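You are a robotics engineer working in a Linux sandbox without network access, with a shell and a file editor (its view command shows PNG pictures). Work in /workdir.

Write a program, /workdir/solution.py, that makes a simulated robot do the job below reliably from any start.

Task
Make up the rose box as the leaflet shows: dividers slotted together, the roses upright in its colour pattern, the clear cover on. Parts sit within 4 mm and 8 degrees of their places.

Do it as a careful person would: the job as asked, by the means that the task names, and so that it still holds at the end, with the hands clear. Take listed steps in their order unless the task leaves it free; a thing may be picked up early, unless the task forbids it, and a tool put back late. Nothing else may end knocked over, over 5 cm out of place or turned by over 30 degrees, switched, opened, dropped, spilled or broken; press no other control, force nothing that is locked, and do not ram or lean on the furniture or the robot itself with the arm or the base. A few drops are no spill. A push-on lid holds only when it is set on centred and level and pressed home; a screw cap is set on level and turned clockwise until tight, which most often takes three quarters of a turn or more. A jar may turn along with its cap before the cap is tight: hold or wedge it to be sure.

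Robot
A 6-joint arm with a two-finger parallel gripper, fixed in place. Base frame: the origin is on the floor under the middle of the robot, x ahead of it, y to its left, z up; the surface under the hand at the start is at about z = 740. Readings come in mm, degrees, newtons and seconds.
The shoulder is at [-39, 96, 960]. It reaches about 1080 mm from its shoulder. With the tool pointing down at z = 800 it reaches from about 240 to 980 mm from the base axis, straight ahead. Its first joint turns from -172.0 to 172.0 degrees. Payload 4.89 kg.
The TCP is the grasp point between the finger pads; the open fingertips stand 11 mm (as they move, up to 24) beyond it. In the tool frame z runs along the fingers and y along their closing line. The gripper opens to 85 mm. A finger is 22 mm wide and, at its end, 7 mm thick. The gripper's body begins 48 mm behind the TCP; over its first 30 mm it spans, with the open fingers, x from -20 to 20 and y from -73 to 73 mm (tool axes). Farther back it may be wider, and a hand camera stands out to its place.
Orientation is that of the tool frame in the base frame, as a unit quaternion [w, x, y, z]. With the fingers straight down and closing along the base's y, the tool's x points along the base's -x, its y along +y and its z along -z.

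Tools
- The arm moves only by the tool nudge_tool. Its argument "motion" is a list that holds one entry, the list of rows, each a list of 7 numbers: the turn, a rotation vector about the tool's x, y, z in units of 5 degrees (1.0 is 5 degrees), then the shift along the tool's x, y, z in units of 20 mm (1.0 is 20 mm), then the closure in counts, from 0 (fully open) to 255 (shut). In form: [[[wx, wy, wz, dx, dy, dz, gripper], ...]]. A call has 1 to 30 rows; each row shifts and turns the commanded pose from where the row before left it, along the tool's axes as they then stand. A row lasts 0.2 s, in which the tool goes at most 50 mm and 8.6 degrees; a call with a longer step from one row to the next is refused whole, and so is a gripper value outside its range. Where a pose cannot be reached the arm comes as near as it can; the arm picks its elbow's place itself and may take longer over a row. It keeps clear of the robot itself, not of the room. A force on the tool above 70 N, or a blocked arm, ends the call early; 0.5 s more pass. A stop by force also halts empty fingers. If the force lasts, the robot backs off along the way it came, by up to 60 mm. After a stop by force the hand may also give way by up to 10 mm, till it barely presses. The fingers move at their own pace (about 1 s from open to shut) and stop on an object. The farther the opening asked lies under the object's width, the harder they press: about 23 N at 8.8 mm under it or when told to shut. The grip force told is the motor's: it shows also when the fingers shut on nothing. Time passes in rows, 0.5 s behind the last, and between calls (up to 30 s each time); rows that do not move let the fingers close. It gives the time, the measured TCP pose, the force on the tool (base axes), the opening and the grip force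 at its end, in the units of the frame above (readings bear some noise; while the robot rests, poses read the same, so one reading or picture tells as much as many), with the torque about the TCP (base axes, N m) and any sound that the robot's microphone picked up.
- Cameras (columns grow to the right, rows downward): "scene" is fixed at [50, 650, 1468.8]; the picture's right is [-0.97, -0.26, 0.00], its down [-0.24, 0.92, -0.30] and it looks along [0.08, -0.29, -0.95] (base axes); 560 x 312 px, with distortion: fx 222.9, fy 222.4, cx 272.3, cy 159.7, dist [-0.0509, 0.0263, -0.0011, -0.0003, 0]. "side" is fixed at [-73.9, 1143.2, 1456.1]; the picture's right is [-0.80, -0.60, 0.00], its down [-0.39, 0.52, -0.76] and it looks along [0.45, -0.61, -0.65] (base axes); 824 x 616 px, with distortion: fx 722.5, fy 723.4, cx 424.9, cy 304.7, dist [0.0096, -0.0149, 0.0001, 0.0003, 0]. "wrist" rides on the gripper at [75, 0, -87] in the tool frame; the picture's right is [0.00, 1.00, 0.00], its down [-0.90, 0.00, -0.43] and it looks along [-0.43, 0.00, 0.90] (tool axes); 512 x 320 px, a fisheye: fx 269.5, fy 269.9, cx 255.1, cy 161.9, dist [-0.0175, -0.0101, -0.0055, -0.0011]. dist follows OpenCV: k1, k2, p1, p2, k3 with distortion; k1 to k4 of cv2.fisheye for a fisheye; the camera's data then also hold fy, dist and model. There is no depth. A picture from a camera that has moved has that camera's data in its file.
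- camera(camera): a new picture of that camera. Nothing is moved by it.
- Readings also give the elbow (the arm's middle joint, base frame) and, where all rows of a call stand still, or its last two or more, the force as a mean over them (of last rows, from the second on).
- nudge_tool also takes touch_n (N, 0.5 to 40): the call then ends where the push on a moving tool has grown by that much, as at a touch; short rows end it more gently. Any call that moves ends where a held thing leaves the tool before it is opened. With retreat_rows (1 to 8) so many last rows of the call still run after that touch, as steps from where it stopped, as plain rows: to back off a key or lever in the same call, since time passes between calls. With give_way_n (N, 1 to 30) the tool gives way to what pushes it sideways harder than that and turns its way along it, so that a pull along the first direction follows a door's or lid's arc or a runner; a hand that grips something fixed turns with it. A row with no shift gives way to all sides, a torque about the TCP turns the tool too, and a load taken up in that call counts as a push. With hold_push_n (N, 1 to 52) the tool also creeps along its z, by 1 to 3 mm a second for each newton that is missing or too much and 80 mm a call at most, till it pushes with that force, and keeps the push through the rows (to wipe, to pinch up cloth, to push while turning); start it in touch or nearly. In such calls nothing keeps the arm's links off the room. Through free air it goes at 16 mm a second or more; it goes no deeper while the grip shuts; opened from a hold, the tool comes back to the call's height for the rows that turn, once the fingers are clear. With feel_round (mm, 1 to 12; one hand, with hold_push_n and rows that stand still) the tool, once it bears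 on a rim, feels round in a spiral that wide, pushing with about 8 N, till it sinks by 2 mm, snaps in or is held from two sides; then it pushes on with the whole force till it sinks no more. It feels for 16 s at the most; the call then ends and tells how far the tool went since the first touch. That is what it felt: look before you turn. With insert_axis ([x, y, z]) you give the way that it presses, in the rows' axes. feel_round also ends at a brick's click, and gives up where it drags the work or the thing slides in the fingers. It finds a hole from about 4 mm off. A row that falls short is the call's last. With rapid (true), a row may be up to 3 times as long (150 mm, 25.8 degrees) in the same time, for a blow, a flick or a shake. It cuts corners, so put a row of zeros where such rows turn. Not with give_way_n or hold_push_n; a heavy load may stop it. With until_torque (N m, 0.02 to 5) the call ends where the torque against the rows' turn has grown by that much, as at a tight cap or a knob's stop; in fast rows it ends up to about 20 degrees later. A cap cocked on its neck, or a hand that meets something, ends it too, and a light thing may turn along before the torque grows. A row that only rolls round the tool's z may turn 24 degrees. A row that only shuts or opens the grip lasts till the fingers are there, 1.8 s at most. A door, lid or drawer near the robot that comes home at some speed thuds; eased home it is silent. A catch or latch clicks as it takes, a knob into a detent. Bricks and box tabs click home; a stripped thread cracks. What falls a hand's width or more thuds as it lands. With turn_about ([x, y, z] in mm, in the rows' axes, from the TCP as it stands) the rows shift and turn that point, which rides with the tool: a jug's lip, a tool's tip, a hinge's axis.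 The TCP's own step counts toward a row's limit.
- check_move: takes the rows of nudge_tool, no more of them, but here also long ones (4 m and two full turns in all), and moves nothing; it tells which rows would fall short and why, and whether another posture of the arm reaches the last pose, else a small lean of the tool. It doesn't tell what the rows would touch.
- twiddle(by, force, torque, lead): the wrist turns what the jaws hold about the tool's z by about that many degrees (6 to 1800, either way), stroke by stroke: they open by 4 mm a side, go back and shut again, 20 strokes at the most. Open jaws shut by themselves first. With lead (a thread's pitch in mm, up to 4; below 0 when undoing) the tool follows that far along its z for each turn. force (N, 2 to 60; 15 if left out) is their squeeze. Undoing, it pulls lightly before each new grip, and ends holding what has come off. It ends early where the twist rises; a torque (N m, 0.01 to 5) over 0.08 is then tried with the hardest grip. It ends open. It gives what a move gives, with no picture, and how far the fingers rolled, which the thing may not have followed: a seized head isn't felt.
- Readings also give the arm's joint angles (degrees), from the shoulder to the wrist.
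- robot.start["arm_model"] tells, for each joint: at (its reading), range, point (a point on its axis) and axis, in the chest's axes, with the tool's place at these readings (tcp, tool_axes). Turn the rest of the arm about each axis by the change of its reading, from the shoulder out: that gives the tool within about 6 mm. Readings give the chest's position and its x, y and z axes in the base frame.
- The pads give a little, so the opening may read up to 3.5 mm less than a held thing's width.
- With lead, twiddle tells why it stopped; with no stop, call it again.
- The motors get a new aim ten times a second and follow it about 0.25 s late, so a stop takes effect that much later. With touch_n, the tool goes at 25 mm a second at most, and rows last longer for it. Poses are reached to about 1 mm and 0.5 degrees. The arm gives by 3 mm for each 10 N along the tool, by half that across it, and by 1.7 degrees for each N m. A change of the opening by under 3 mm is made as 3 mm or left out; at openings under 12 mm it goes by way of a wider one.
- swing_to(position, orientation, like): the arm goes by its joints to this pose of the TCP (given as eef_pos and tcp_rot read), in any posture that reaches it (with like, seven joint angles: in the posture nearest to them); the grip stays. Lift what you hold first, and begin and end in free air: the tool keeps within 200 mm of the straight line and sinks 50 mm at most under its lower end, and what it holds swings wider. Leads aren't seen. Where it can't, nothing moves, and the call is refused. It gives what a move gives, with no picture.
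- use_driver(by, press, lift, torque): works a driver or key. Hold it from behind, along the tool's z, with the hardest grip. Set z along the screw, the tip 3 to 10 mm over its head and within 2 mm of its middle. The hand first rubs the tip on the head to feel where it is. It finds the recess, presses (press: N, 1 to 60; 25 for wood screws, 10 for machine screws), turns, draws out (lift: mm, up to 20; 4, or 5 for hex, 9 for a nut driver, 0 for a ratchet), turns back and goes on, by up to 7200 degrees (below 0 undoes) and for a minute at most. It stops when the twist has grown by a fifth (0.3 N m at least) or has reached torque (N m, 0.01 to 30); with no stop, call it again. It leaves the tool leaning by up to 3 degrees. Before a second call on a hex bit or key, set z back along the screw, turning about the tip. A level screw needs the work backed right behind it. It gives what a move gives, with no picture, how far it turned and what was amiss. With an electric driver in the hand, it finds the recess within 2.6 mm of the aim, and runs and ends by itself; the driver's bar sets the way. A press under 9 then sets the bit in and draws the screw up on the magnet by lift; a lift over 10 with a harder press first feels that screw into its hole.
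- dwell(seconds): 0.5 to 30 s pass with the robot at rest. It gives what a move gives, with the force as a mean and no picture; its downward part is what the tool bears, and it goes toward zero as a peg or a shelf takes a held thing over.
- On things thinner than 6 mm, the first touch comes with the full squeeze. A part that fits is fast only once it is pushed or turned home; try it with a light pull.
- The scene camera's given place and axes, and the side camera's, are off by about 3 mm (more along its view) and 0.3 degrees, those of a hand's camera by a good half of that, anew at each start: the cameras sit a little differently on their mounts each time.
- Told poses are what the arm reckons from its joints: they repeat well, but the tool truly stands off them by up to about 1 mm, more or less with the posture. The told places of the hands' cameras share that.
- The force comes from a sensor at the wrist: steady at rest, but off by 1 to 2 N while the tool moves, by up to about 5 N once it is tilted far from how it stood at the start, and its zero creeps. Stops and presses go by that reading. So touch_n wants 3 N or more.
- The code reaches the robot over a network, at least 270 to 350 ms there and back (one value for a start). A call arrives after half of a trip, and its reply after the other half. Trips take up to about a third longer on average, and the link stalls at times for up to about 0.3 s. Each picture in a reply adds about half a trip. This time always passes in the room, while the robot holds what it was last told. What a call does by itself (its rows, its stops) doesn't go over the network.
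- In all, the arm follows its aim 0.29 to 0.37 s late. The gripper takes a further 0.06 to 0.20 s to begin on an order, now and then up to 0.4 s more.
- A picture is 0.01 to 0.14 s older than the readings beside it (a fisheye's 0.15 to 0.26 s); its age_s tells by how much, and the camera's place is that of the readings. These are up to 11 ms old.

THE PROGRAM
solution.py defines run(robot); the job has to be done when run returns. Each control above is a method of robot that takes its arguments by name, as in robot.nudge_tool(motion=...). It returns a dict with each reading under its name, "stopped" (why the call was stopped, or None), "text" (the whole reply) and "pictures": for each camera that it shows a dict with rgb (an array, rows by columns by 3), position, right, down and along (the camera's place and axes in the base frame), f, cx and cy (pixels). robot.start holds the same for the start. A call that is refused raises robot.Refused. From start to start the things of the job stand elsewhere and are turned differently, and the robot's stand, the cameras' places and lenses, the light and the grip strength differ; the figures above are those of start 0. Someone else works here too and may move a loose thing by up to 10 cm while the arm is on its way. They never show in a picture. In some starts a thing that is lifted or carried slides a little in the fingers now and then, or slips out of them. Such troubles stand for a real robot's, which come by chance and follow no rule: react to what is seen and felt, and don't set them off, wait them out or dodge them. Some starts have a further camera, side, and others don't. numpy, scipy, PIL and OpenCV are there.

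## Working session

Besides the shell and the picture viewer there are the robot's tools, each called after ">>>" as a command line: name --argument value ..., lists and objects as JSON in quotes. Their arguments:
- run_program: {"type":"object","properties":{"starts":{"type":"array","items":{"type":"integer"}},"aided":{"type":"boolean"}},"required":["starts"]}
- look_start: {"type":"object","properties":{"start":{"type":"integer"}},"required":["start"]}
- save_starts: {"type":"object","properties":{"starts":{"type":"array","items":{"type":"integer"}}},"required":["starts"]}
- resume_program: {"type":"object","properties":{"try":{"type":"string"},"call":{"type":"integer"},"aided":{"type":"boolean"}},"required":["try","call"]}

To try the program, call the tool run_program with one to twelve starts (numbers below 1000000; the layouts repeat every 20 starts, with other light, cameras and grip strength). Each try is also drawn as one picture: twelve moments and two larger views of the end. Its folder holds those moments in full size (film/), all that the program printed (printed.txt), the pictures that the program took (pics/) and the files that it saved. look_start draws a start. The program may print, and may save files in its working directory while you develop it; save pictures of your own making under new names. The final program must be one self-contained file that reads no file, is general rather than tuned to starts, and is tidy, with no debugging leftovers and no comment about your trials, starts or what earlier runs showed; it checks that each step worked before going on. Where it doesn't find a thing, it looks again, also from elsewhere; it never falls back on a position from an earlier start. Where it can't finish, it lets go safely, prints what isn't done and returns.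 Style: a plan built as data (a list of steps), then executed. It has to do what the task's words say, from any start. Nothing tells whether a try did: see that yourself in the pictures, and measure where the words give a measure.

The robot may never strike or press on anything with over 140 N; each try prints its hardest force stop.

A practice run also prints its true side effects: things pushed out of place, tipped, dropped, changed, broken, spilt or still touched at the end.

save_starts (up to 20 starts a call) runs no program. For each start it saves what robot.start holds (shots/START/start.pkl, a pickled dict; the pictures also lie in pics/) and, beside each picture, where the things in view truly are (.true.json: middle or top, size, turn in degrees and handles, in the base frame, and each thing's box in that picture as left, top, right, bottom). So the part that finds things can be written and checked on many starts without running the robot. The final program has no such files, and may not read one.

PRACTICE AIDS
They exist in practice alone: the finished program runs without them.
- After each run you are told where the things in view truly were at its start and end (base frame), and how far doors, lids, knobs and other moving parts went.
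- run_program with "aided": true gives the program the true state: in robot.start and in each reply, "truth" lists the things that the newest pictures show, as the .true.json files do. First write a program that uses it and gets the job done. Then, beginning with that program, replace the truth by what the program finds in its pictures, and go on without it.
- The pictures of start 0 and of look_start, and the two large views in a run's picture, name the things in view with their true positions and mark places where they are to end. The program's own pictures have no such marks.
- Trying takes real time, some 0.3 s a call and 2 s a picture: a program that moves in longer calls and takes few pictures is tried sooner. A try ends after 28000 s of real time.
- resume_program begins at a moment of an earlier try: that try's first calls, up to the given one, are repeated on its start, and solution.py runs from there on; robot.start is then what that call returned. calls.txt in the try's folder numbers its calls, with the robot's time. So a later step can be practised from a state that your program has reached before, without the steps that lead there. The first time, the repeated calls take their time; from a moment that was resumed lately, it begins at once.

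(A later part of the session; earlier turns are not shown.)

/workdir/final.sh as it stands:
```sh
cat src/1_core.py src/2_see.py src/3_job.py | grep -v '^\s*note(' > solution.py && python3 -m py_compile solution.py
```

>>> run_program --starts '[281,283,285,286,288,290,292,293,295,296,298,300]' --aided true

```text
start 281: the program ran to its end; ended at 590 s after 297 calls; force stops 0; side effects: none; picture: runs/044_start281/film.png
truly, at the start (base frame, mm): long divider middle [713.0, 373.0, 766.0], turned -45.0 degrees; long divider middle [731.0, 392.0, 766.0], turned -45.0 degrees; short divider middle [658.0, 318.0, 766.0], turned -45.0 degrees; short divider middle [676.0, 337.0, 766.0], turned -45.0 degrees; short divider middle [694.0, 355.0, 766.0], turned -45.0 degrees; red paper rose middle [554.0, 170.0, 777.0], turned -45.0 degrees; pink paper rose middle [598.0, 302.0, 777.0], turned -45.0 degrees; pink paper rose middle [510.0, 302.0, 777.0], turned -45.0 degrees; red paper rose middle [790.0, -23.0, 777.0], turned 130.0 degrees; pink paper rose middle [615.0, 197.0, 777.0], turned -46.0 degrees; white paper rose middle [510.0, 214.0, 777.0], turned -45.0 degrees; white paper rose middle [554.0, 346.0, 777.0], turned -45.0 degrees; pink paper rose middle [598.0, 127.0, 777.0], turned -45.0 degrees; red paper rose middle [641.0, 258.0, 777.0], turned -45.0 degrees; pink paper rose middle [554.0, 258.0, 777.0], turned -45.0 degrees; pink paper rose middle [450.0, 255.0, 777.0], turned 145.0 degrees
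truly, at the end (base frame, mm): long divider middle [868.0, 127.0, 771.0], turned -45.0 degrees; long divider middle [827.0, 86.0, 771.0], turned 135.0 degrees; short divider middle [806.0, 147.0, 771.0], turned 45.0 degrees; short divider middle [847.0, 107.0, 771.0], turned 45.0 degrees; short divider middle [888.0, 66.0, 771.0], turned 45.0 degrees; red paper rose middle [554.0, 170.0, 777.0], turned -45.0 degrees; pink paper rose middle [597.0, 302.0, 777.0], turned -45.0 degrees; pink paper rose middle [510.0, 302.0, 777.0], turned -45.0 degrees; red paper rose middle [790.0, -23.0, 777.0], turned 130.0 degrees; pink paper rose middle [615.0, 196.0, 777.0], turned -46.0 degrees; white paper rose middle [510.0, 214.0, 777.0], turned -45.0 degrees; white paper rose middle [554.0, 346.0, 777.0], turned -45.0 degrees; pink paper rose middle [597.0, 126.0, 777.0], turned -45.0 degrees; red paper rose middle [641.0, 258.0, 777.0], turned -45.0 degrees; pink paper rose middle [554.0, 258.0, 777.0], turned -45.0 degrees; pink paper rose middle [450.0, 254.0, 777.0], turned 146.0 degrees
slot in a long divider: injected drop

start 283: the program ran to its end; ended at 609 s after 305 calls; force stops 0; side effects: none; picture: runs/044_start283/film.png
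truly, at the start (base frame, mm): long divider middle [518.0, 710.0, 766.0], turned -90.0 degrees; long divider middle [544.0, 710.0, 766.0], turned -90.0 degrees; short divider middle [440.0, 710.0, 766.0], turned -90.0 degrees; short divider middle [466.0, 710.0, 766.0], turned -90.0 degrees; short divider middle [492.0, 710.0, 766.0], turned -90.0 degrees; red paper rose middle [262.0, 679.0, 777.0], turned -90.0 degrees; pink paper rose middle [386.0, 741.0, 777.0], turned -90.0 degrees; pink paper rose middle [326.0, 828.0, 777.0], turned 9.0 degrees; red paper rose middle [386.0, 617.0, 777.0], turned -90.0 degrees; pink paper rose middle [324.0, 679.0, 777.0], turned -90.0 degrees; white paper rose middle [262.0, 741.0, 777.0], turned -90.0 degrees; white paper rose middle [386.0, 803.0, 777.0], turned -90.0 degrees; pink paper rose middle [253.0, 518.0, 777.0], turned 40.0 degrees; red paper rose middle [386.0, 679.0, 777.0], turned -90.0 degrees; pink paper rose middle [324.0, 741.0, 777.0], turned -90.0 degrees; pink paper rose middle [262.0, 803.0, 777.0], turned -90.0 degrees
truly, at the end (base frame, mm): long divider middle [453.0, 425.0, 771.0], turned -90.0 degrees; long divider middle [395.0, 426.0, 771.0], turned -90.0 degrees; short divider middle [424.0, 484.0, 771.0], turned 180.0 degrees; short divider middle [424.0, 368.0, 771.0], turned 180.0 degrees; short divider middle [424.0, 426.0, 771.0], turned 180.0 degrees; red paper rose middle [262.0, 679.0, 777.0], turned -90.0 degrees; pink paper rose middle [386.0, 741.0, 777.0], turned -90.0 degrees; pink paper rose middle [326.0, 828.0, 777.0], turned 9.0 degrees; red paper rose middle [386.0, 617.0, 777.0], turned -90.0 degrees; pink paper rose middle [324.0, 679.0, 777.0], turned -90.0 degrees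; white paper rose middle [262.0, 741.0, 777.0], turned -90.0 degrees; white paper rose middle [386.0, 803.0, 777.0], turned -90.0 degrees; pink paper rose middle [253.0, 518.0, 777.0], turned 40.0 degrees; red paper rose middle [386.0, 679.0, 777.0], turned -90.0 degrees; pink paper rose middle [324.0, 741.0, 777.0], turned -90.0 degrees; pink paper rose middle [262.0, 803.0, 777.0], turned -90.0 degrees
slot in a short divider: injected drop

start 285: the program ran to its end; ended at 616 s after 303 calls; force stops 0; side effects: none; picture: runs/044_start285/film.png
truly, at the start (base frame, mm): long divider middle [768.0, -240.0, 766.0], turned -90.0 degrees; long divider middle [794.0, -240.0, 766.0], turned -90.0 degrees; short divider middle [690.0, -240.0, 766.0], turned -90.0 degrees; short divider middle [716.0, -240.0, 766.0], turned -90.0 degrees; short divider middle [742.0, -240.0, 766.0], turned -90.0 degrees; red paper rose middle [512.0, -271.0, 777.0], turned -90.0 degrees; pink paper rose middle [636.0, -209.0, 777.0], turned -90.0 degrees; pink paper rose middle [574.0, -147.0, 777.0], turned -90.0 degrees; red paper rose middle [636.0, -333.0, 777.0], turned -90.0 degrees; pink paper rose middle [527.0, -465.0, 777.0], turned -170.0 degrees; white paper rose middle [512.0, -209.0, 777.0], turned -90.0 degrees; white paper rose middle [636.0, -147.0, 777.0], turned -90.0 degrees; pink paper rose middle [512.0, -333.0, 777.0], turned -90.0 degrees; red paper rose middle [574.0, -344.0, 777.0], turned 160.0 degrees; pink paper rose middle [574.0, -209.0, 777.0], turned -90.0 degrees; pink paper rose middle [511.0, -135.0, 777.0], turned 32.0 degrees
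truly, at the end (base frame, mm): long divider middle [703.0, -522.0, 771.0], turned -89.0 degrees; long divider middle [645.0, -523.0, 771.0], turned -90.0 degrees; short divider middle [674.0, -580.0, 771.0], turned 1.0 degrees; short divider middle [674.0, -465.0, 771.0], turned 1.0 degrees; short divider middle [674.0, -523.0, 771.0], turned -179.0 degrees; red paper rose middle [512.0, -271.0, 777.0], turned -90.0 degrees; pink paper rose middle [636.0, -209.0, 777.0], turned -90.0 degrees; pink paper rose middle [574.0, -147.0, 777.0], turned -90.0 degrees; red paper rose middle [636.0, -333.0, 777.0], turned -90.0 degrees; pink paper rose middle [527.0, -465.0, 777.0], turned -170.0 degrees; white paper rose middle [512.0, -209.0, 777.0], turned -90.0 degrees; white paper rose middle [636.0, -147.0, 777.0], turned -90.0 degrees; pink paper rose middle [512.0, -333.0, 777.0], turned -90.0 degrees; red paper rose middle [574.0, -344.0, 777.0], turned 160.0 degrees; pink paper rose middle [574.0, -209.0, 777.0], turned -90.0 degrees; pink paper rose middle [511.0, -135.0, 777.0], turned 32.0 degrees
slot in a short divider: injected drop

start 286: the program ran to its end; ended at 774 s after 373 calls; force stops 0; side effects: none; picture: runs/044_start286/film.png
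truly, at the start (base frame, mm): long divider middle [818.0, -190.0, 766.0], turned -90.0 degrees; long divider middle [844.0, -190.0, 766.0], turned -90.0 degrees; short divider middle [740.0, -190.0, 766.0], turned -90.0 degrees; short divider middle [766.0, -190.0, 766.0], turned -90.0 degrees; short divider middle [792.0, -190.0, 766.0], turned -90.0 degrees; red paper rose middle [587.0, -385.0, 777.0], turned 84.0 degrees; pink paper rose middle [686.0, -159.0, 777.0], turned -90.0 degrees; pink paper rose middle [624.0, -97.0, 777.0], turned -90.0 degrees; red paper rose middle [567.0, -554.0, 777.0], turned 157.0 degrees; pink paper rose middle [624.0, -221.0, 777.0], turned -90.0 degrees; white paper rose middle [558.0, -179.0, 777.0], turned -60.0 degrees; white paper rose middle [686.0, -97.0, 777.0], turned -90.0 degrees; pink paper rose middle [553.0, -262.0, 777.0], turned 147.0 degrees; red paper rose middle [686.0, -221.0, 777.0], turned -90.0 degrees; pink paper rose middle [624.0, -159.0, 777.0], turned -90.0 degrees; pink paper rose middle [549.0, -71.0, 777.0], turned -23.0 degrees
truly, at the end (base frame, mm): long divider middle [695.0, -474.0, 771.0], turned 90.0 degrees; long divider middle [753.0, -474.0, 771.0], turned -90.0 degrees; short divider middle [724.0, -473.0, 771.0], turned 0.0 degrees; short divider middle [724.0, -531.0, 771.0], turned 0.0 degrees; short divider middle [724.0, -415.0, 771.0], turned 0.0 degrees; red paper rose middle [587.0, -385.0, 777.0], turned 84.0 degrees; pink paper rose middle [686.0, -159.0, 777.0], turned -90.0 degrees; pink paper rose middle [624.0, -97.0, 777.0], turned -90.0 degrees; red paper rose middle [567.0, -554.0, 777.0], turned 157.0 degrees; pink paper rose middle [624.0, -221.0, 777.0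], turned -90.0 degrees; white paper rose middle [558.0, -179.0, 777.0], turned -60.0 degrees; white paper rose middle [686.0, -97.0, 777.0], turned -90.0 degrees; pink paper rose middle [553.0, -262.0, 777.0], turned 147.0 degrees; red paper rose middle [686.0, -221.0, 777.0], turned -90.0 degrees; pink paper rose middle [624.0, -159.0, 777.0], turned -90.0 degrees; pink paper rose middle [549.0, -71.0, 777.0], turned -23.0 degrees
slot in a long divider: injected failure
slot in a long divider: stopped in row 14: the held thing left the tool

start 288: the program ran to its end; ended at 580 s after 299 calls; force stops 0; side effects: none; picture: runs/044_start288/film.png
truly, at the start (base frame, mm): long divider middle [518.0, 710.0, 766.0], turned -90.0 degrees; long divider middle [544.0, 710.0, 766.0], turned -90.0 degrees; short divider middle [440.0, 710.0, 766.0], turned -90.0 degrees; short divider middle [466.0, 710.0, 766.0], turned -90.0 degrees; short divider middle [492.0, 710.0, 766.0], turned -90.0 degrees; red paper rose middle [262.0, 679.0, 777.0], turned -90.0 degrees; pink paper rose middle [386.0, 741.0, 777.0], turned -90.0 degrees; pink paper rose middle [233.0, 550.0, 777.0], turned -167.0 degrees; red paper rose middle [265.0, 357.0, 777.0], turned 128.0 degrees; pink paper rose middle [324.0, 679.0, 777.0], turned -90.0 degrees; white paper rose middle [262.0, 741.0, 777.0], turned -90.0 degrees; white paper rose middle [386.0, 803.0, 777.0], turned -90.0 degrees; pink paper rose middle [262.0, 617.0, 777.0], turned -90.0 degrees; red paper rose middle [235.0, 431.0, 777.0], turned -134.0 degrees; pink paper rose middle [324.0, 741.0, 777.0], turned -90.0 degrees; pink paper rose middle [262.0, 803.0, 777.0], turned -90.0 degrees
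truly, at the end (base frame, mm): long divider middle [452.0, 425.0, 771.0], turned -90.0 degrees; long divider middle [394.0, 425.0, 771.0], turned 90.0 degrees; short divider middle [423.0, 483.0, 771.0], turned -180.0 degrees; short divider middle [423.0, 425.0, 771.0], turned -180.0 degrees; short divider middle [424.0, 367.0, 771.0], turned -180.0 degrees; red paper rose middle [262.0, 679.0, 777.0], turned -90.0 degrees; pink paper rose middle [386.0, 741.0, 777.0], turned -90.0 degrees; pink paper rose middle [233.0, 550.0, 777.0], turned -167.0 degrees; red paper rose middle [265.0, 357.0, 777.0], turned 128.0 degrees; pink paper rose middle [324.0, 679.0, 777.0], turned -90.0 degrees; white paper rose middle [262.0, 741.0, 777.0], turned -90.0 degrees; white paper rose middle [386.0, 803.0, 777.0], turned -90.0 degrees; pink paper rose middle [262.0, 617.0, 777.0], turned -90.0 degrees; red paper rose middle [235.0, 431.0, 777.0], turned -134.0 degrees; pink paper rose middle [324.0, 741.0, 777.0], turned -90.0 degrees; pink paper rose middle [262.0, 803.0, 777.0], turned -90.0 degrees
slot in a long divider: injected drop

start 290: the program ran to its end; ended at 622 s after 318 calls; force stops 0; side effects: none; picture: runs/044_start290/film.png
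truly, at the start (base frame, mm): long divider middle [642.0, 303.0, 766.0], turned -45.0 degrees; long divider middle [660.0, 321.0, 766.0], turned -45.0 degrees; short divider middle [587.0, 247.0, 766.0], turned -45.0 degrees; short divider middle [605.0, 266.0, 766.0], turned -45.0 degrees; short divider middle [624.0, 284.0, 766.0], turned -45.0 degrees; red paper rose middle [477.0, 368.0, 760.0], turned -132.0 degrees; pink paper rose middle [527.0, 231.0, 777.0], turned -45.0 degrees; pink paper rose middle [499.0, 49.0, 777.0], turned 28.0 degrees; red paper rose middle [614.0, 144.0, 777.0], turned -45.0 degrees; pink paper rose middle [527.0, 144.0, 777.0], turned -45.0 degrees; white paper rose middle [439.0, 144.0, 777.0], turned -45.0 degrees; white paper rose middle [483.0, 275.0, 777.0], turned -45.0 degrees; pink paper rose middle [730.0, -165.0, 777.0], turned -105.0 degrees; red paper rose middle [680.0, -112.0, 777.0], turned 141.0 degrees; pink paper rose middle [571.0, 95.0, 777.0], turned -167.0 degrees; pink paper rose middle [395.0, 187.0, 777.0], turned -45.0 degrees
truly, at the end (base frame, mm): long divider middle [797.0, 57.0, 771.0], turned -45.0 degrees; long divider middle [756.0, 16.0, 771.0], turned -45.0 degrees; short divider middle [818.0, -4.0, 771.0], turned 45.0 degrees; short divider middle [735.0, 77.0, 771.0], turned 45.0 degrees; short divider middle [777.0, 36.0, 771.0], turned 45.0 degrees; red paper rose middle [477.0, 368.0, 760.0], turned -132.0 degrees; pink paper rose middle [527.0, 231.0, 777.0], turned -45.0 degrees; pink paper rose middle [499.0, 50.0, 777.0], turned 28.0 degrees; red paper rose middle [615.0, 144.0, 777.0], turned -45.0 degrees; pink paper rose middle [527.0, 144.0, 777.0], turned -45.0 degrees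; white paper rose middle [439.0, 144.0, 777.0], turned -45.0 degrees; white paper rose middle [483.0, 275.0, 777.0], turned -45.0 degrees; pink paper rose middle [730.0, -165.0, 777.0], turned -105.0 degrees; red paper rose middle [680.0, -112.0, 777.0], turned 141.0 degrees; pink paper rose middle [571.0, 96.0, 777.0], turned -167.0 degrees; pink paper rose middle [395.0, 188.0, 777.0], turned -45.0 degrees
slot in a short divider: injected failure
slot in a short divider: injected drop

start 292: the program ran to its end; ended at 467 s after 231 calls; force stops 0; side effects: none; picture: runs/044_start292/film.png
truly, at the start (base frame, mm): long divider middle [568.0, 710.0, 766.0], turned -90.0 degrees; long divider middle [594.0, 710.0, 766.0], turned -90.0 degrees; short divider middle [490.0, 710.0, 766.0], turned -90.0 degrees; short divider middle [516.0, 710.0, 766.0], turned -90.0 degrees; short divider middle [542.0, 710.0, 766.0], turned -90.0 degrees; red paper rose middle [312.0, 679.0, 777.0], turned -90.0 degrees; pink paper rose middle [436.0, 741.0, 777.0], turned -90.0 degrees; pink paper rose middle [373.0, 753.0, 777.0], turned -89.0 degrees; red paper rose middle [436.0, 617.0, 777.0], turned -90.0 degrees; pink paper rose middle [374.0, 679.0, 777.0], turned -90.0 degrees; white paper rose middle [312.0, 741.0, 777.0], turned -90.0 degrees; white paper rose middle [436.0, 803.0, 777.0], turned -90.0 degrees; pink paper rose middle [321.0, 530.0, 777.0], turned 89.0 degrees; red paper rose middle [510.0, 880.0, 760.0], turned -2.0 degrees; pink paper rose middle [333.0, 446.0, 777.0], turned 161.0 degrees; pink paper rose middle [312.0, 803.0, 777.0], turned -90.0 degrees
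truly, at the end (base frame, mm): long divider middle [502.0, 425.0, 771.0], turned -90.0 degrees; long divider middle [444.0, 425.0, 771.0], turned -90.0 degrees; short divider middle [473.0, 483.0, 771.0], turned -180.0 degrees; short divider middle [473.0, 367.0, 771.0], turned -180.0 degrees; short divider middle [474.0, 425.0, 771.0], turned -180.0 degrees; red paper rose middle [312.0, 679.0, 777.0], turned -90.0 degrees; pink paper rose middle [436.0, 741.0, 777.0], turned -90.0 degrees; pink paper rose middle [373.0, 753.0, 777.0], turned -89.0 degrees; red paper rose middle [436.0, 617.0, 777.0], turned -90.0 degrees; pink paper rose middle [374.0, 679.0, 777.0], turned -90.0 degrees; white paper rose middle [312.0, 741.0, 777.0], turned -90.0 degrees; white paper rose middle [436.0, 803.0, 777.0], turned -90.0 degrees; pink paper rose middle [321.0, 530.0, 777.0], turned 89.0 degrees; red paper rose middle [510.0, 880.0, 760.0], turned -2.0 degrees; pink paper rose middle [333.0, 446.0, 777.0], turned 161.0 degrees; pink paper rose middle [312.0, 803.0, 777.0], turned -90.0 degrees
slot in a long divider: injected failure

start 293: the program ran to its end; ended at 597 s after 296 calls; force stops 0; side effects: none; picture: runs/044_start293/film.png
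truly, at the start (base frame, mm): long divider middle [518.0, 710.0, 766.0], turned -90.0 degrees; long divider middle [544.0, 710.0, 766.0], turned -90.0 degrees; short divider middle [440.0, 710.0, 766.0], turned -90.0 degrees; short divider middle [466.0, 710.0, 766.0], turned -90.0 degrees; short divider middle [492.0, 710.0, 766.0], turned -90.0 degrees; red paper rose middle [262.0, 679.0, 777.0], turned -90.0 degrees; pink paper rose middle [386.0, 741.0, 777.0], turned -90.0 degrees; pink paper rose middle [324.0, 803.0, 777.0], turned -90.0 degrees; red paper rose middle [398.0, 667.0, 777.0], turned 161.0 degrees; pink paper rose middle [263.0, 470.0, 777.0], turned -101.0 degrees; white paper rose middle [262.0, 741.0, 777.0], turned -90.0 degrees; white paper rose middle [386.0, 803.0, 777.0], turned -90.0 degrees; pink paper rose middle [241.0, 575.0, 777.0], turned -29.0 degrees; red paper rose middle [249.0, 361.0, 777.0], turned 150.0 degrees; pink paper rose middle [324.0, 741.0, 777.0], turned -90.0 degrees; pink paper rose middle [262.0, 803.0, 777.0], turned -90.0 degrees
truly, at the end (base frame, mm): long divider middle [452.0, 425.0, 771.0], turned -89.0 degrees; long divider middle [394.0, 425.0, 771.0], turned 90.0 degrees; short divider middle [423.0, 426.0, 771.0], turned -180.0 degrees; short divider middle [424.0, 368.0, 771.0], turned -180.0 degrees; short divider middle [423.0, 483.0, 771.0], turned -179.0 degrees; red paper rose middle [262.0, 679.0, 777.0], turned -90.0 degrees; pink paper rose middle [386.0, 741.0, 777.0], turned -90.0 degrees; pink paper rose middle [324.0, 803.0, 777.0], turned -90.0 degrees; red paper rose middle [398.0, 667.0, 777.0], turned 161.0 degrees; pink paper rose middle [263.0, 470.0, 777.0], turned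 -101.0 degrees; white paper rose middle [262.0, 741.0, 777.0], turned -90.0 degrees; white paper rose middle [386.0, 803.0, 777.0], turned -90.0 degrees; pink paper rose middle [241.0, 575.0, 777.0], turned -30.0 degrees; red paper rose middle [249.0, 361.0, 777.0], turned 150.0 degrees; pink paper rose middle [324.0, 741.0, 777.0], turned -90.0 degrees; pink paper rose middle [262.0, 803.0, 777.0], turned -90.0 degrees
slot in a long divider: injected drop

start 295: the program ran to its end; ended at 622 s after 307 calls; force stops 0; side effects: none; picture: runs/044_start295/film.png
truly, at the start (base frame, mm): long divider middle [240.0, 768.0, 766.0], turned 0.0 degrees; long divider middle [240.0, 794.0, 766.0], turned 0.0 degrees; short divider middle [240.0, 690.0, 766.0], turned 0.0 degrees; short divider middle [240.0, 716.0, 766.0], turned 0.0 degrees; short divider middle [240.0, 742.0, 766.0], turned 0.0 degrees; red paper rose middle [271.0, 512.0, 777.0], turned 0.0 degrees; pink paper rose middle [209.0, 636.0, 777.0], turned 0.0 degrees; pink paper rose middle [147.0, 574.0, 777.0], turned 0.0 degrees; red paper rose middle [333.0, 636.0, 777.0], turned 0.0 degrees; pink paper rose middle [429.0, 494.0, 777.0], turned -31.0 degrees; white paper rose middle [209.0, 512.0, 777.0], turned 0.0 degrees; white paper rose middle [147.0, 636.0, 777.0], turned 0.0 degrees; pink paper rose middle [345.0, 501.0, 777.0], turned 59.0 degrees; red paper rose middle [271.0, 636.0, 777.0], turned 0.0 degrees; pink paper rose middle [209.0, 574.0, 777.0], turned 0.0 degrees; pink paper rose middle [136.0, 493.0, 777.0], turned -169.0 degrees
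truly, at the end (base frame, mm): long divider middle [523.0, 646.0, 771.0], turned 0.0 degrees; long divider middle [523.0, 704.0, 771.0], turned 0.0 degrees; short divider middle [581.0, 675.0, 771.0], turned 90.0 degrees; short divider middle [464.0, 675.0, 771.0], turned 90.0 degrees; short divider middle [522.0, 675.0, 771.0], turned -90.0 degrees; red paper rose middle [271.0, 512.0, 777.0], turned 0.0 degrees; pink paper rose middle [209.0, 636.0, 777.0], turned 0.0 degrees; pink paper rose middle [147.0, 574.0, 777.0], turned 0.0 degrees; red paper rose middle [333.0, 636.0, 777.0], turned 0.0 degrees; pink paper rose middle [429.0, 494.0, 777.0], turned -31.0 degrees; white paper rose middle [209.0, 512.0, 777.0], turned 0.0 degrees; white paper rose middle [147.0, 636.0, 777.0], turned 0.0 degrees; pink paper rose middle [345.0, 501.0, 777.0], turned 59.0 degrees; red paper rose middle [271.0, 636.0, 777.0], turned 0.0 degrees; pink paper rose middle [209.0, 574.0, 777.0], turned 0.0 degrees; pink paper rose middle [136.0, 493.0, 777.0], turned -169.0 degrees
slot in a short divider: injected drop

start 296: the program ran to its end; ended at 892 s after 440 calls; force stops 0; side effects: none; picture: runs/044_start296/film.png
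truly, at the start (base frame, mm): long divider middle [340.0, 568.0, 766.0], turned 0.0 degrees; long divider middle [340.0, 594.0, 766.0], turned 0.0 degrees; short divider middle [340.0, 490.0, 766.0], turned 0.0 degrees; short divider middle [340.0, 516.0, 766.0], turned 0.0 degrees; short divider middle [340.0, 542.0, 766.0], turned 0.0 degrees; red paper rose middle [371.0, 312.0, 777.0], turned 0.0 degrees; pink paper rose middle [309.0, 436.0, 777.0], turned 0.0 degrees; pink paper rose middle [247.0, 374.0, 777.0], turned 0.0 degrees; red paper rose middle [433.0, 436.0, 777.0], turned 0.0 degrees; pink paper rose middle [541.0, 296.0, 777.0], turned 115.0 degrees; white paper rose middle [309.0, 312.0, 777.0], turned 0.0 degrees; white paper rose middle [247.0, 436.0, 777.0], turned 0.0 degrees; pink paper rose middle [774.0, 289.0, 777.0], turned 104.0 degrees; red paper rose middle [371.0, 436.0, 777.0], turned 0.0 degrees; pink paper rose middle [309.0, 374.0, 777.0], turned 0.0 degrees; pink paper rose middle [247.0, 312.0, 777.0], turned 0.0 degrees
truly, at the end (base frame, mm): long divider middle [625.0, 444.0, 771.0], turned 0.0 degrees; long divider middle [626.0, 502.0, 771.0], turned 0.0 degrees; short divider middle [625.0, 472.0, 771.0], turned 90.0 degrees; short divider middle [568.0, 473.0, 771.0], turned 89.0 degrees; short divider middle [683.0, 473.0, 771.0], turned 90.0 degrees; red paper rose middle [371.0, 312.0, 777.0], turned 0.0 degrees; pink paper rose middle [309.0, 436.0, 777.0], turned 0.0 degrees; pink paper rose middle [247.0, 374.0, 777.0], turned 0.0 degrees; red paper rose middle [433.0, 436.0, 777.0], turned 0.0 degrees; pink paper rose middle [541.0, 296.0, 777.0], turned 115.0 degrees; white paper rose middle [309.0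, 312.0, 777.0], turned 0.0 degrees; white paper rose middle [247.0, 436.0, 777.0], turned 0.0 degrees; pink paper rose middle [774.0, 289.0, 777.0], turned 104.0 degrees; red paper rose middle [371.0, 436.0, 777.0], turned 0.0 degrees; pink paper rose middle [309.0, 374.0, 777.0], turned 0.0 degrees; pink paper rose middle [247.0, 312.0, 777.0], turned 0.0 degrees
slot in a long divider: stopped in row 5: the held thing left the tool
slot in a short divider: injected failure

start 298: the program ran to its end; ended at 565 s after 288 calls; force stops 0; side effects: none; picture: runs/044_start298/film.png
truly, at the start (base frame, mm): long divider middle [568.0, 660.0, 766.0], turned -90.0 degrees; long divider middle [594.0, 660.0, 766.0], turned -90.0 degrees; short divider middle [490.0, 660.0, 766.0], turned -90.0 degrees; short divider middle [516.0, 660.0, 766.0], turned -90.0 degrees; short divider middle [542.0, 660.0, 766.0], turned -90.0 degrees; red paper rose middle [354.0, 554.0, 777.0], turned -26.0 degrees; pink paper rose middle [436.0, 691.0, 777.0], turned -90.0 degrees; pink paper rose middle [374.0, 753.0, 777.0], turned -90.0 degrees; red paper rose middle [290.0, 566.0, 777.0], turned 179.0 degrees; pink paper rose middle [374.0, 629.0, 777.0], turned -90.0 degrees; white paper rose middle [312.0, 691.0, 777.0], turned -90.0 degrees; white paper rose middle [436.0, 753.0, 777.0], turned -90.0 degrees; pink paper rose middle [322.0, 394.0, 777.0], turned -136.0 degrees; red paper rose middle [436.0, 629.0, 777.0], turned -90.0 degrees; pink paper rose middle [310.0, 464.0, 777.0], turned -166.0 degrees; pink paper rose middle [312.0, 753.0, 777.0], turned -90.0 degrees
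truly, at the end (base frame, mm): long divider middle [502.0, 374.0, 771.0], turned 90.0 degrees; long divider middle [444.0, 374.0, 771.0], turned -90.0 degrees; short divider middle [473.0, 432.0, 771.0], turned 179.0 degrees; short divider middle [473.0, 316.0, 771.0], turned 180.0 degrees; short divider middle [473.0, 374.0, 771.0], turned 180.0 degrees; red paper rose middle [354.0, 554.0, 777.0], turned -26.0 degrees; pink paper rose middle [436.0, 691.0, 777.0], turned -90.0 degrees; pink paper rose middle [374.0, 753.0, 777.0], turned -90.0 degrees; red paper rose middle [290.0, 566.0, 777.0], turned 179.0 degrees; pink paper rose middle [374.0, 629.0, 777.0], turned -90.0 degrees; white paper rose middle [312.0, 691.0, 777.0], turned -90.0 degrees; white paper rose middle [436.0, 753.0, 777.0], turned -90.0 degrees; pink paper rose middle [322.0, 394.0, 777.0], turned -136.0 degrees; red paper rose middle [436.0, 629.0, 777.0], turned -90.0 degrees; pink paper rose middle [310.0, 464.0, 777.0], turned -166.0 degrees; pink paper rose middle [312.0, 753.0, 777.0], turned -90.0 degrees
slot in a long divider: injected drop

start 300: the program ran to its end; ended at 742 s after 366 calls; force stops 0; side effects: none; picture: runs/044_start300/film.png
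truly, at the start (base frame, mm): long divider middle [518.0, 710.0, 766.0], turned -90.0 degrees; long divider middle [544.0, 710.0, 766.0], turned -90.0 degrees; short divider middle [440.0, 710.0, 766.0], turned -90.0 degrees; short divider middle [466.0, 710.0, 766.0], turned -90.0 degrees; short divider middle [492.0, 710.0, 766.0], turned -90.0 degrees; red paper rose middle [260.0, 529.0, 777.0], turned -12.0 degrees; pink paper rose middle [386.0, 741.0, 777.0], turned -90.0 degrees; pink paper rose middle [314.0, 876.0, 760.0], turned 29.0 degrees; red paper rose middle [386.0, 617.0, 777.0], turned -90.0 degrees; pink paper rose middle [324.0, 679.0, 777.0], turned -90.0 degrees; white paper rose middle [262.0, 741.0, 777.0], turned -90.0 degrees; white paper rose middle [386.0, 803.0, 777.0], turned -90.0 degrees; pink paper rose middle [261.0, 645.0, 777.0], turned 107.0 degrees; red paper rose middle [386.0, 679.0, 777.0], turned -90.0 degrees; pink paper rose middle [263.0, 414.0, 777.0], turned -28.0 degrees; pink paper rose middle [262.0, 803.0, 777.0], turned -90.0 degrees
truly, at the end (base frame, mm): long divider middle [451.0, 425.0, 771.0], turned -90.0 degrees; long divider middle [394.0, 425.0, 771.0], turned -90.0 degrees; short divider middle [422.0, 425.0, 771.0], turned 180.0 degrees; short divider middle [423.0, 367.0, 771.0], turned -180.0 degrees; short divider middle [423.0, 483.0, 771.0], turned 180.0 degrees; red paper rose middle [260.0, 529.0, 777.0], turned -12.0 degrees; pink paper rose middle [386.0, 741.0, 777.0], turned -90.0 degrees; pink paper rose middle [314.0, 876.0, 760.0], turned 29.0 degrees; red paper rose middle [386.0, 617.0, 777.0], turned -90.0 degrees; pink paper rose middle [324.0, 679.0, 777.0], turned -90.0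 degrees; white paper rose middle [262.0, 741.0, 777.0], turned -90.0 degrees; white paper rose middle [386.0, 803.0, 777.0], turned -90.0 degrees; pink paper rose middle [261.0, 645.0, 777.0], turned 107.0 degrees; red paper rose middle [386.0, 679.0, 777.0], turned -90.0 degrees; pink paper rose middle [263.0, 414.0, 777.0], turned -28.0 degrees; pink paper rose middle [262.0, 803.0, 777.0], turned -90.0 degrees
slot in a long divider: injected failure
slot in a long divider: injected drop
```

```bash
cd /workdir; sh final.sh; for d in runs/044_*; do echo "== $d"; grep -E "SCENARIO|INJECT|^plates|  stand |  drag|  corners|^cover |SETBACK|Traceback" $d/dev.txt | cut -c1-170; done; grep -h "  dip" runs/044_*/dev.txt | awk '{print $2,$3,$4}' | sort | awk '{printf "%s; ", $0}'; echo; grep -h "  insert" runs/044_*/dev.txt | awk '{print $2,$3}' | sort | uniq -c
```

```text
== runs/044_start281
SCENARIO 1 -1
INJECT drop 22.09 -3.88 4.61
SETBACK Setback('injected drop')
plates ((231.00 [ 281.38 -114.55] 778.54 [-0. -0.  1.])) 5
  stand 18.00 0.24 P(742.1,221.6,224.90)
plates () 5
cover P(1094.3,-96.1,153.00) (P(1093.2,-95.9,154.37) 814.84 [ 0.01 -0.09])
== runs/044_start283
SCENARIO 3 -1
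INJECT drop 16.13 3.24 -1.73
SETBACK Setback('injected drop')
plates ((173.00 [281.88 -36.97] 779.28 [0.01 0.01 1.  ])) 5
  stand 18.00 0.73 P(264.6,341.2,89.69)
plates () 5
cover P(434.7,112.3,60.00) (P(432.8,113.1,58.54) 815.78 [0.1  0.11])
== runs/044_start285
SCENARIO 2 -1
INJECT drop 22.12 2.57 2.13
SETBACK Setback('injected drop')
plates ((173.00 [281.   -70.46] 778.60 [ 0.01 -0.02  1.  ])) 5
  stand 18.00 1.12 P(556.7,-588.0,90.24)
plates () 5
cover P(560.7,-822.2,93.00) (P(561.4,-822.4,93.15) 814.78 [-2.67 -2.11])
== runs/044_start286
SCENARIO -1 0
INJECT fail
SETBACK Setback('injected failure')
plates () 5
SETBACK Setback('stopped in row 14: the held thing left the tool')
plates ((231.00 [ 0.7  27.82] 789.78 [-0.17  0.    0.99])) 5
  stand 18.00 9.70 P(664.7,-638.5,180.08)
plates () 5
cover P(702.0,-823.2,81.00) (P(702.0,-823.0,80.75) 815.05 [-0.2   0.03])
== runs/044_start288
SCENARIO 1 -1
INJECT drop 28.26 5.49 -2.00
SETBACK Setback('injected drop')
plates ((231.00 [ 285.48 -113.2 ] 777.93 [-0.  0.  1.])) 5
  stand 18.00 0.07 P(399.3,575.2,179.88)
plates () 5
cover P(443.4,138.0,3.00) (P(442.6,137.3,2.89) 815.54 [0.11 0.09])
== runs/044_start290
SCENARIO 3 2
INJECT fail
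SETBACK Setback('injected failure')
plates () 4
INJECT drop 26.85 4.77 -5.63
SETBACK Setback('injected drop')
plates () 4
cover P(1059.3,-166.5,126.00) (P(1060.3,-168.7,125.36) 814.61 [ 0.   -0.21])
== runs/044_start292
SCENARIO -1 0
INJECT fail
SETBACK Setback('injected failure')
plates () 5
cover P(506.6,126.0,15.00) (P(506.5,127.4,13.47) 815.50 [-0.08  0.01])
== runs/044_start293
SCENARIO 1 -1
INJECT drop 24.29 5.08 -2.18
SETBACK Setback('injected drop')
plates ((231.00 [ 283.35 -114.96] 778.68 [-0. -0.  1.])) 5
  stand 18.00 0.12 P(420.0,240.0,180.04)
plates () 5
cover P(381.2,48.1,87.00) (P(381.1,48.7,87.69) 816.36 [0.02 0.19])
== runs/044_start295
SCENARIO 2 -1
INJECT drop 20.72 -5.42 5.92
SETBACK Setback('injected drop')
plates ((173.00 [277.54 -60.85] 778.27 [0.   0.03 1.  ])) 5
  stand 41.26 18.46 P(679.0,514.4,179.70)
plates () 5
cover P(899.9,636.4,129.00) (P(899.6,635.2,130.15) 815.42 [-0.14 -0.1 ])
== runs/044_start296
SCENARIO -1 2
SETBACK Setback('stopped in row 5: the held thing left the tool')
plates ((231.00 [ 285.97 -109.65] 762.55 [ 0.   -1.   -0.06])) 5
  corners ((-0.62 1 1) (-0.64 1 -1))
plates ((231.00 [ 99.99 -68.08] 794.04 [ 0.   -1.   -0.03])) 5
  stand 52.00 61.75 P(515.9,354.2,179.79)
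plates () 5
INJECT fail
SETBACK Setback('injected failure')
plates () 5
cover P(944.4,483.6,33.00) (P(945.2,485.5,33.59) 814.89 [-0.06  0.01])
== runs/044_start298
SCENARIO 0 -1
INJECT drop 23.81 3.57 1.95
SETBACK Setback('injected drop')
plates ((231.00 [288.03 -89.47] 778.12 [-0.    0.01  1.  ])) 5
  stand 18.00 0.49 P(479.8,195.0,179.90)
plates () 5
cover P(403.6,13.0,15.00) (P(403.7,11.7,15.62) 814.39 [0.05 0.21])
== runs/044_start300
SCENARIO 2 0
INJECT fail
SETBACK Setback('injected failure')
plates () 5
INJECT drop 29.89 5.75 5.77
SETBACK Setback('injected drop')
plates ((231.00 [ 290.72 -114.34] 778.73 [-0.  0.  1.])) 5
  stand 18.00 0.23 P(420.3,239.7,180.09)
plates () 5
cover P(384.5,50.4,15.00) (P(385.4,49.0,15.60) 814.84 [0.17 0.41])
0 False -0.00; 0 False -0.02; 0 False -0.05; 0 False -0.08; 0 False -0.17; 0 False -0.24; 0 False -0.28; 0 False -0.32; 0 False -0.32; 0 False -0.49; 0 False -0.63; 0 False -0.83; 0 False 0.04; 0 False 0.04; 0 False 0.05; 0 False 0.09; 0 False 0.09; 0 False 0.12; 0 False 0.12; 0 False 0.13; 0 False 0.16; 0 False 0.21; 0 False 0.21; 0 False 0.23; 0 False 0.25; 0 False 0.28; 0 False 0.40; 0 False 0.44; 0 False 0.45; 0 False 0.47; 0 False 0.49; 0 False 0.52; 0 False 0.54; 0 False 0.60; 0 False 0.66; 0 False 0.73; 0 False 0.74; 0 False 0.78; 0 False 0.87; 0 False 0.98; 0 False 1.20; 0 False 1.40; 0 True -0.03; 0 True -0.03; 0 True 0.16; 0 True 0.37; 0 True 0.40; 0 True 0.50; 0 True 0.55; 0 True 0.58; 0 True 0.78; 0 True 0.84; 0 True 1.18; 0 True 1.25; 0 True 1.27; 0 True 1.34; 0 True 1.38; 0 True 1.47; 0 True 1.52; 0 True 2.11; 0.90 False -0.09; 0.90 True 1.42; 
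      2 0 -0.90
     58 0 0.00
     16 0 0.90
      2 0.90 0.90
```

```bash
cd /workdir && cat > t94.py <<'E'
import glob,re,sys
import numpy as np
for f in sorted(glob.glob(f'runs/{sys.argv[1]}_*/dev.txt')):
    L=open(f).read().split('\n')
    for i,l in enumerate(L):
        if l.startswith('  held P') and '[' not in l:
            seq=[]
            for m in L[i+1:i+60]:
                if m.startswith('  seated') or 'SETBACK' in m or 'picture' in m: break
                if m.startswith('   #') and ' F ' in m:
                    F=eval(re.search(r' F (\[.*?\])',m).group(1)); P=eval(re.search(r't [\d.]+ (\[.*?\])',m).group(1))
                    seq.append((P[2],F,'asked' in m, re.search(r'row (\d+)',m)))
            step=[x for x in L[:i] if x.startswith('STEP')]
            if len(seq)>5 and (len(seq)>6 or seq[4][2]):
                print(f[5:17],step[-1][15:46],' | '.join(f"{z:.1f} {np.hypot(*F[:2]):.1f},{F[2]:.1f}{'*'+r.group(1) if s else ''}" for z,F,s,r in seq[2:14]))
E
python3 t94.py 044
```

```text
044_start281 short divider (173.00 0 0) 836.0 0.8,0.1 | 830.2 1.2,-0.1 | 814.3 0.5,0.7*6 | 797.3 1.7,3.7
044_start281 short divider (173.00 -58.00 0) 835.3 1.3,0.3 | 828.1 0.4,-0.4 | 813.6 0.3,-0.1*6 | 810.7 1.1,-2.0*3 | 812.6 1.1,-2.6 | 796.9 0.5,0.2*6
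044_start281 short divider (173.00 58.00 0) 835.6 0.7,0.2 | 828.9 0.9,0.2 | 812.8 0.7,0.5*6 | 796.9 0.7,0.9*7
044_start283 short divider (173.00 0 0) 835.7 1.9,0.0 | 829.5 0.9,0.6 | 813.9 0.4,0.2*6 | 797.0 0.9,0.5*7
044_start283 short divider (173.00 -58.00 0) 836.1 1.0,0.4 | 829.2 0.4,-0.1 | 813.9 2.4,1.8 | 813.2 1.5,-0.9*3 | 813.6 0.3,-0.2 | 809.6 0.4,0.1*4 | 813.2 1.4,0.1 | 797.9 0.6,0.4*6
044_start283 short divider (173.00 58.00 0) 835.6 2.9,0.9 | 829.0 0.5,0.3 | 812.6 0.7,0.8*6 | 797.1 0.4,1.2*6
044_start285 short divider (173.00 -58.00 0) 835.3 0.5,-0.1 | 829.1 0.7,-0.3 | 813.0 0.8,2.0 | 812.1 0.1,-1.6*3 | 812.2 0.7,-1.7 | 797.0 0.4,3.1
044_start285 short divider (173.00 58.00 0) 835.2 1.7,-0.4 | 829.0 0.6,-0.2 | 813.0 0.5,1.5 | 812.0 0.5,-0.5*3 | 812.1 0.1,-0.6 | 796.9 0.7,0.3*6
044_start286 short divider (173.00 -58.00 0) 835.3 2.5,1.6 | 828.2 0.4,0.2 | 813.2 1.2,2.3 | 810.2 0.3,0.2*3 | 811.5 0.8,0.2 | 796.5 0.4,0.9*6
044_start286 short divider (173.00 58.00 0) 836.9 2.1,1.3 | 830.4 0.5,0.5 | 813.6 0.9,0.9 | 813.2 0.4,0.5*3 | 813.2 0.4,0.1 | 798.2 0.7,0.5*6
044_start288 short divider (173.00 0 0) 835.8 1.8,0.8 | 829.3 0.7,0.5 | 813.6 1.3,1.7 | 812.4 1.4,1.0*3 | 813.3 1.8,0.8 | 797.5 0.7,0.5*6
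044_start288 short divider (173.00 58.00 0) 835.8 1.1,0.7 | 829.7 0.9,0.8 | 813.3 1.4,1.3*6 | 812.0 0.7,0.5*3 | 812.8 0.9,0.4 | 797.4 0.8,0.6*6
044_start290 short divider (173.00 0 0) 835.3 0.9,-0.6 | 829.1 0.4,-0.5 | 812.5 1.3,-0.2*6 | 796.8 0.8,0.2*6
044_start290 short divider (173.00 -58.00 0) 834.8 1.8,0.0 | 829.2 0.7,-0.3 | 813.5 1.4,0.0*6 | 796.8 0.8,0.4*7
044_start290 short divider (173.00 58.00 0) 836.1 0.7,-0.3 | 829.8 0.6,-0.6 | 813.5 1.7,-0.3*6 | 812.8 1.4,-1.4*3 | 813.3 0.9,-1.6 | 797.5 1.0,2.9
044_start292 short divider (173.00 -58.00 0) 835.5 0.3,0.1 | 829.8 0.4,0.3 | 814.3 1.1,0.8*6 | 797.9 0.7,1.2*7
044_start292 short divider (173.00 58.00 0) 835.5 1.6,1.5 | 829.1 0.5,0.2 | 812.9 0.8,2.9 | 812.7 0.8,-0.6*3 | 813.2 0.1,-0.3 | 797.0 0.4,0.7*7
044_start293 short divider (173.00 0 0) 835.3 1.2,-0.9 | 829.7 0.9,-0.6 | 814.2 1.3,-0.4*6 | 828.9 0.4,-0.7 | 814.1 1.1,-0.3*6 | 798.3 1.4,0.0*7
044_start293 short divider (173.00 -58.00 0) 835.3 2.8,0.0 | 828.8 1.0,-0.4 | 813.3 1.1,0.0*6 | 812.2 1.0,-1.7*3 | 813.4 1.0,-0.4 | 797.4 0.9,0.0*6
044_start293 short divider (173.00 58.00 0) 836.2 2.1,0.2 | 829.8 0.7,0.0 | 813.5 0.8,0.5*6 | 797.8 0.2,1.4*7
044_start295 short divider (173.00 0 0) 835.5 1.6,2.4 | 829.3 0.4,0.4 | 814.8 0.9,1.5*6 | 829.4 0.2,0.4 | 812.6 1.5,2.0 | 797.3 0.8,1.9*6
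044_start295 short divider (173.00 -58.00 0) 835.1 0.5,1.1 | 827.9 0.4,0.5 | 812.1 1.2,1.1 | 801.9 0.9,1.2*6 | 811.4 0.8,0.5 | 801.6 0.9,1.7*6 | 811.1 0.9,0.3 | 801.5 0.9,2.2*6
044_start295 short divider (173.00 58.00 0) 836.7 0.8,0.7 | 829.7 0.8,0.1 | 813.9 1.6,2.3 | 809.9 0.8,0.0*3 | 813.5 1.4,0.9 | 797.6 0.7,3.3
044_start296 short divider (173.00 0 0) 835.0 2.8,0.9 | 828.6 1.0,0.3 | 813.6 1.4,2.7 | 813.2 0.9,-0.5*3 | 812.8 0.5,1.0 | 797.0 0.6,0.7*6
044_start296 short divider (173.00 -58.00 0) 835.1 1.8,1.2 | 829.6 0.5,0.6 | 813.5 1.3,1.3 | 812.3 0.2,-1.4*3 | 813.1 0.7,-1.9 | 797.6 1.7,3.0
044_start296 short divider (173.00 58.00 0) 835.9 2.9,1.8 | 830.3 0.9,0.1 | 813.9 1.6,0.0*6 | 798.8 0.7,1.5*7
044_start298 short divider (173.00 -58.00 0) 836.0 0.6,-0.2 | 829.2 0.5,-0.4 | 813.7 0.8,2.4 | 813.6 0.4,-0.9*3 | 813.2 0.8,0.3 | 797.5 0.4,0.2*6
044_start298 short divider (173.00 58.00 0) 835.6 0.3,-0.5 | 829.2 0.2,-0.1 | 813.9 0.8,0.6*6 | 797.2 0.4,0.1*7
044_start300 short divider (173.00 0 0) 835.5 2.5,1.0 | 829.4 0.4,-0.3 | 813.2 0.9,0.2*6 | 797.0 1.0,4.1
044_start300 short divider (173.00 -58.00 0) 835.9 1.8,0.6 | 829.2 0.7,0.5 | 812.8 0.9,0.6*6 | 796.9 0.5,0.9*6
```

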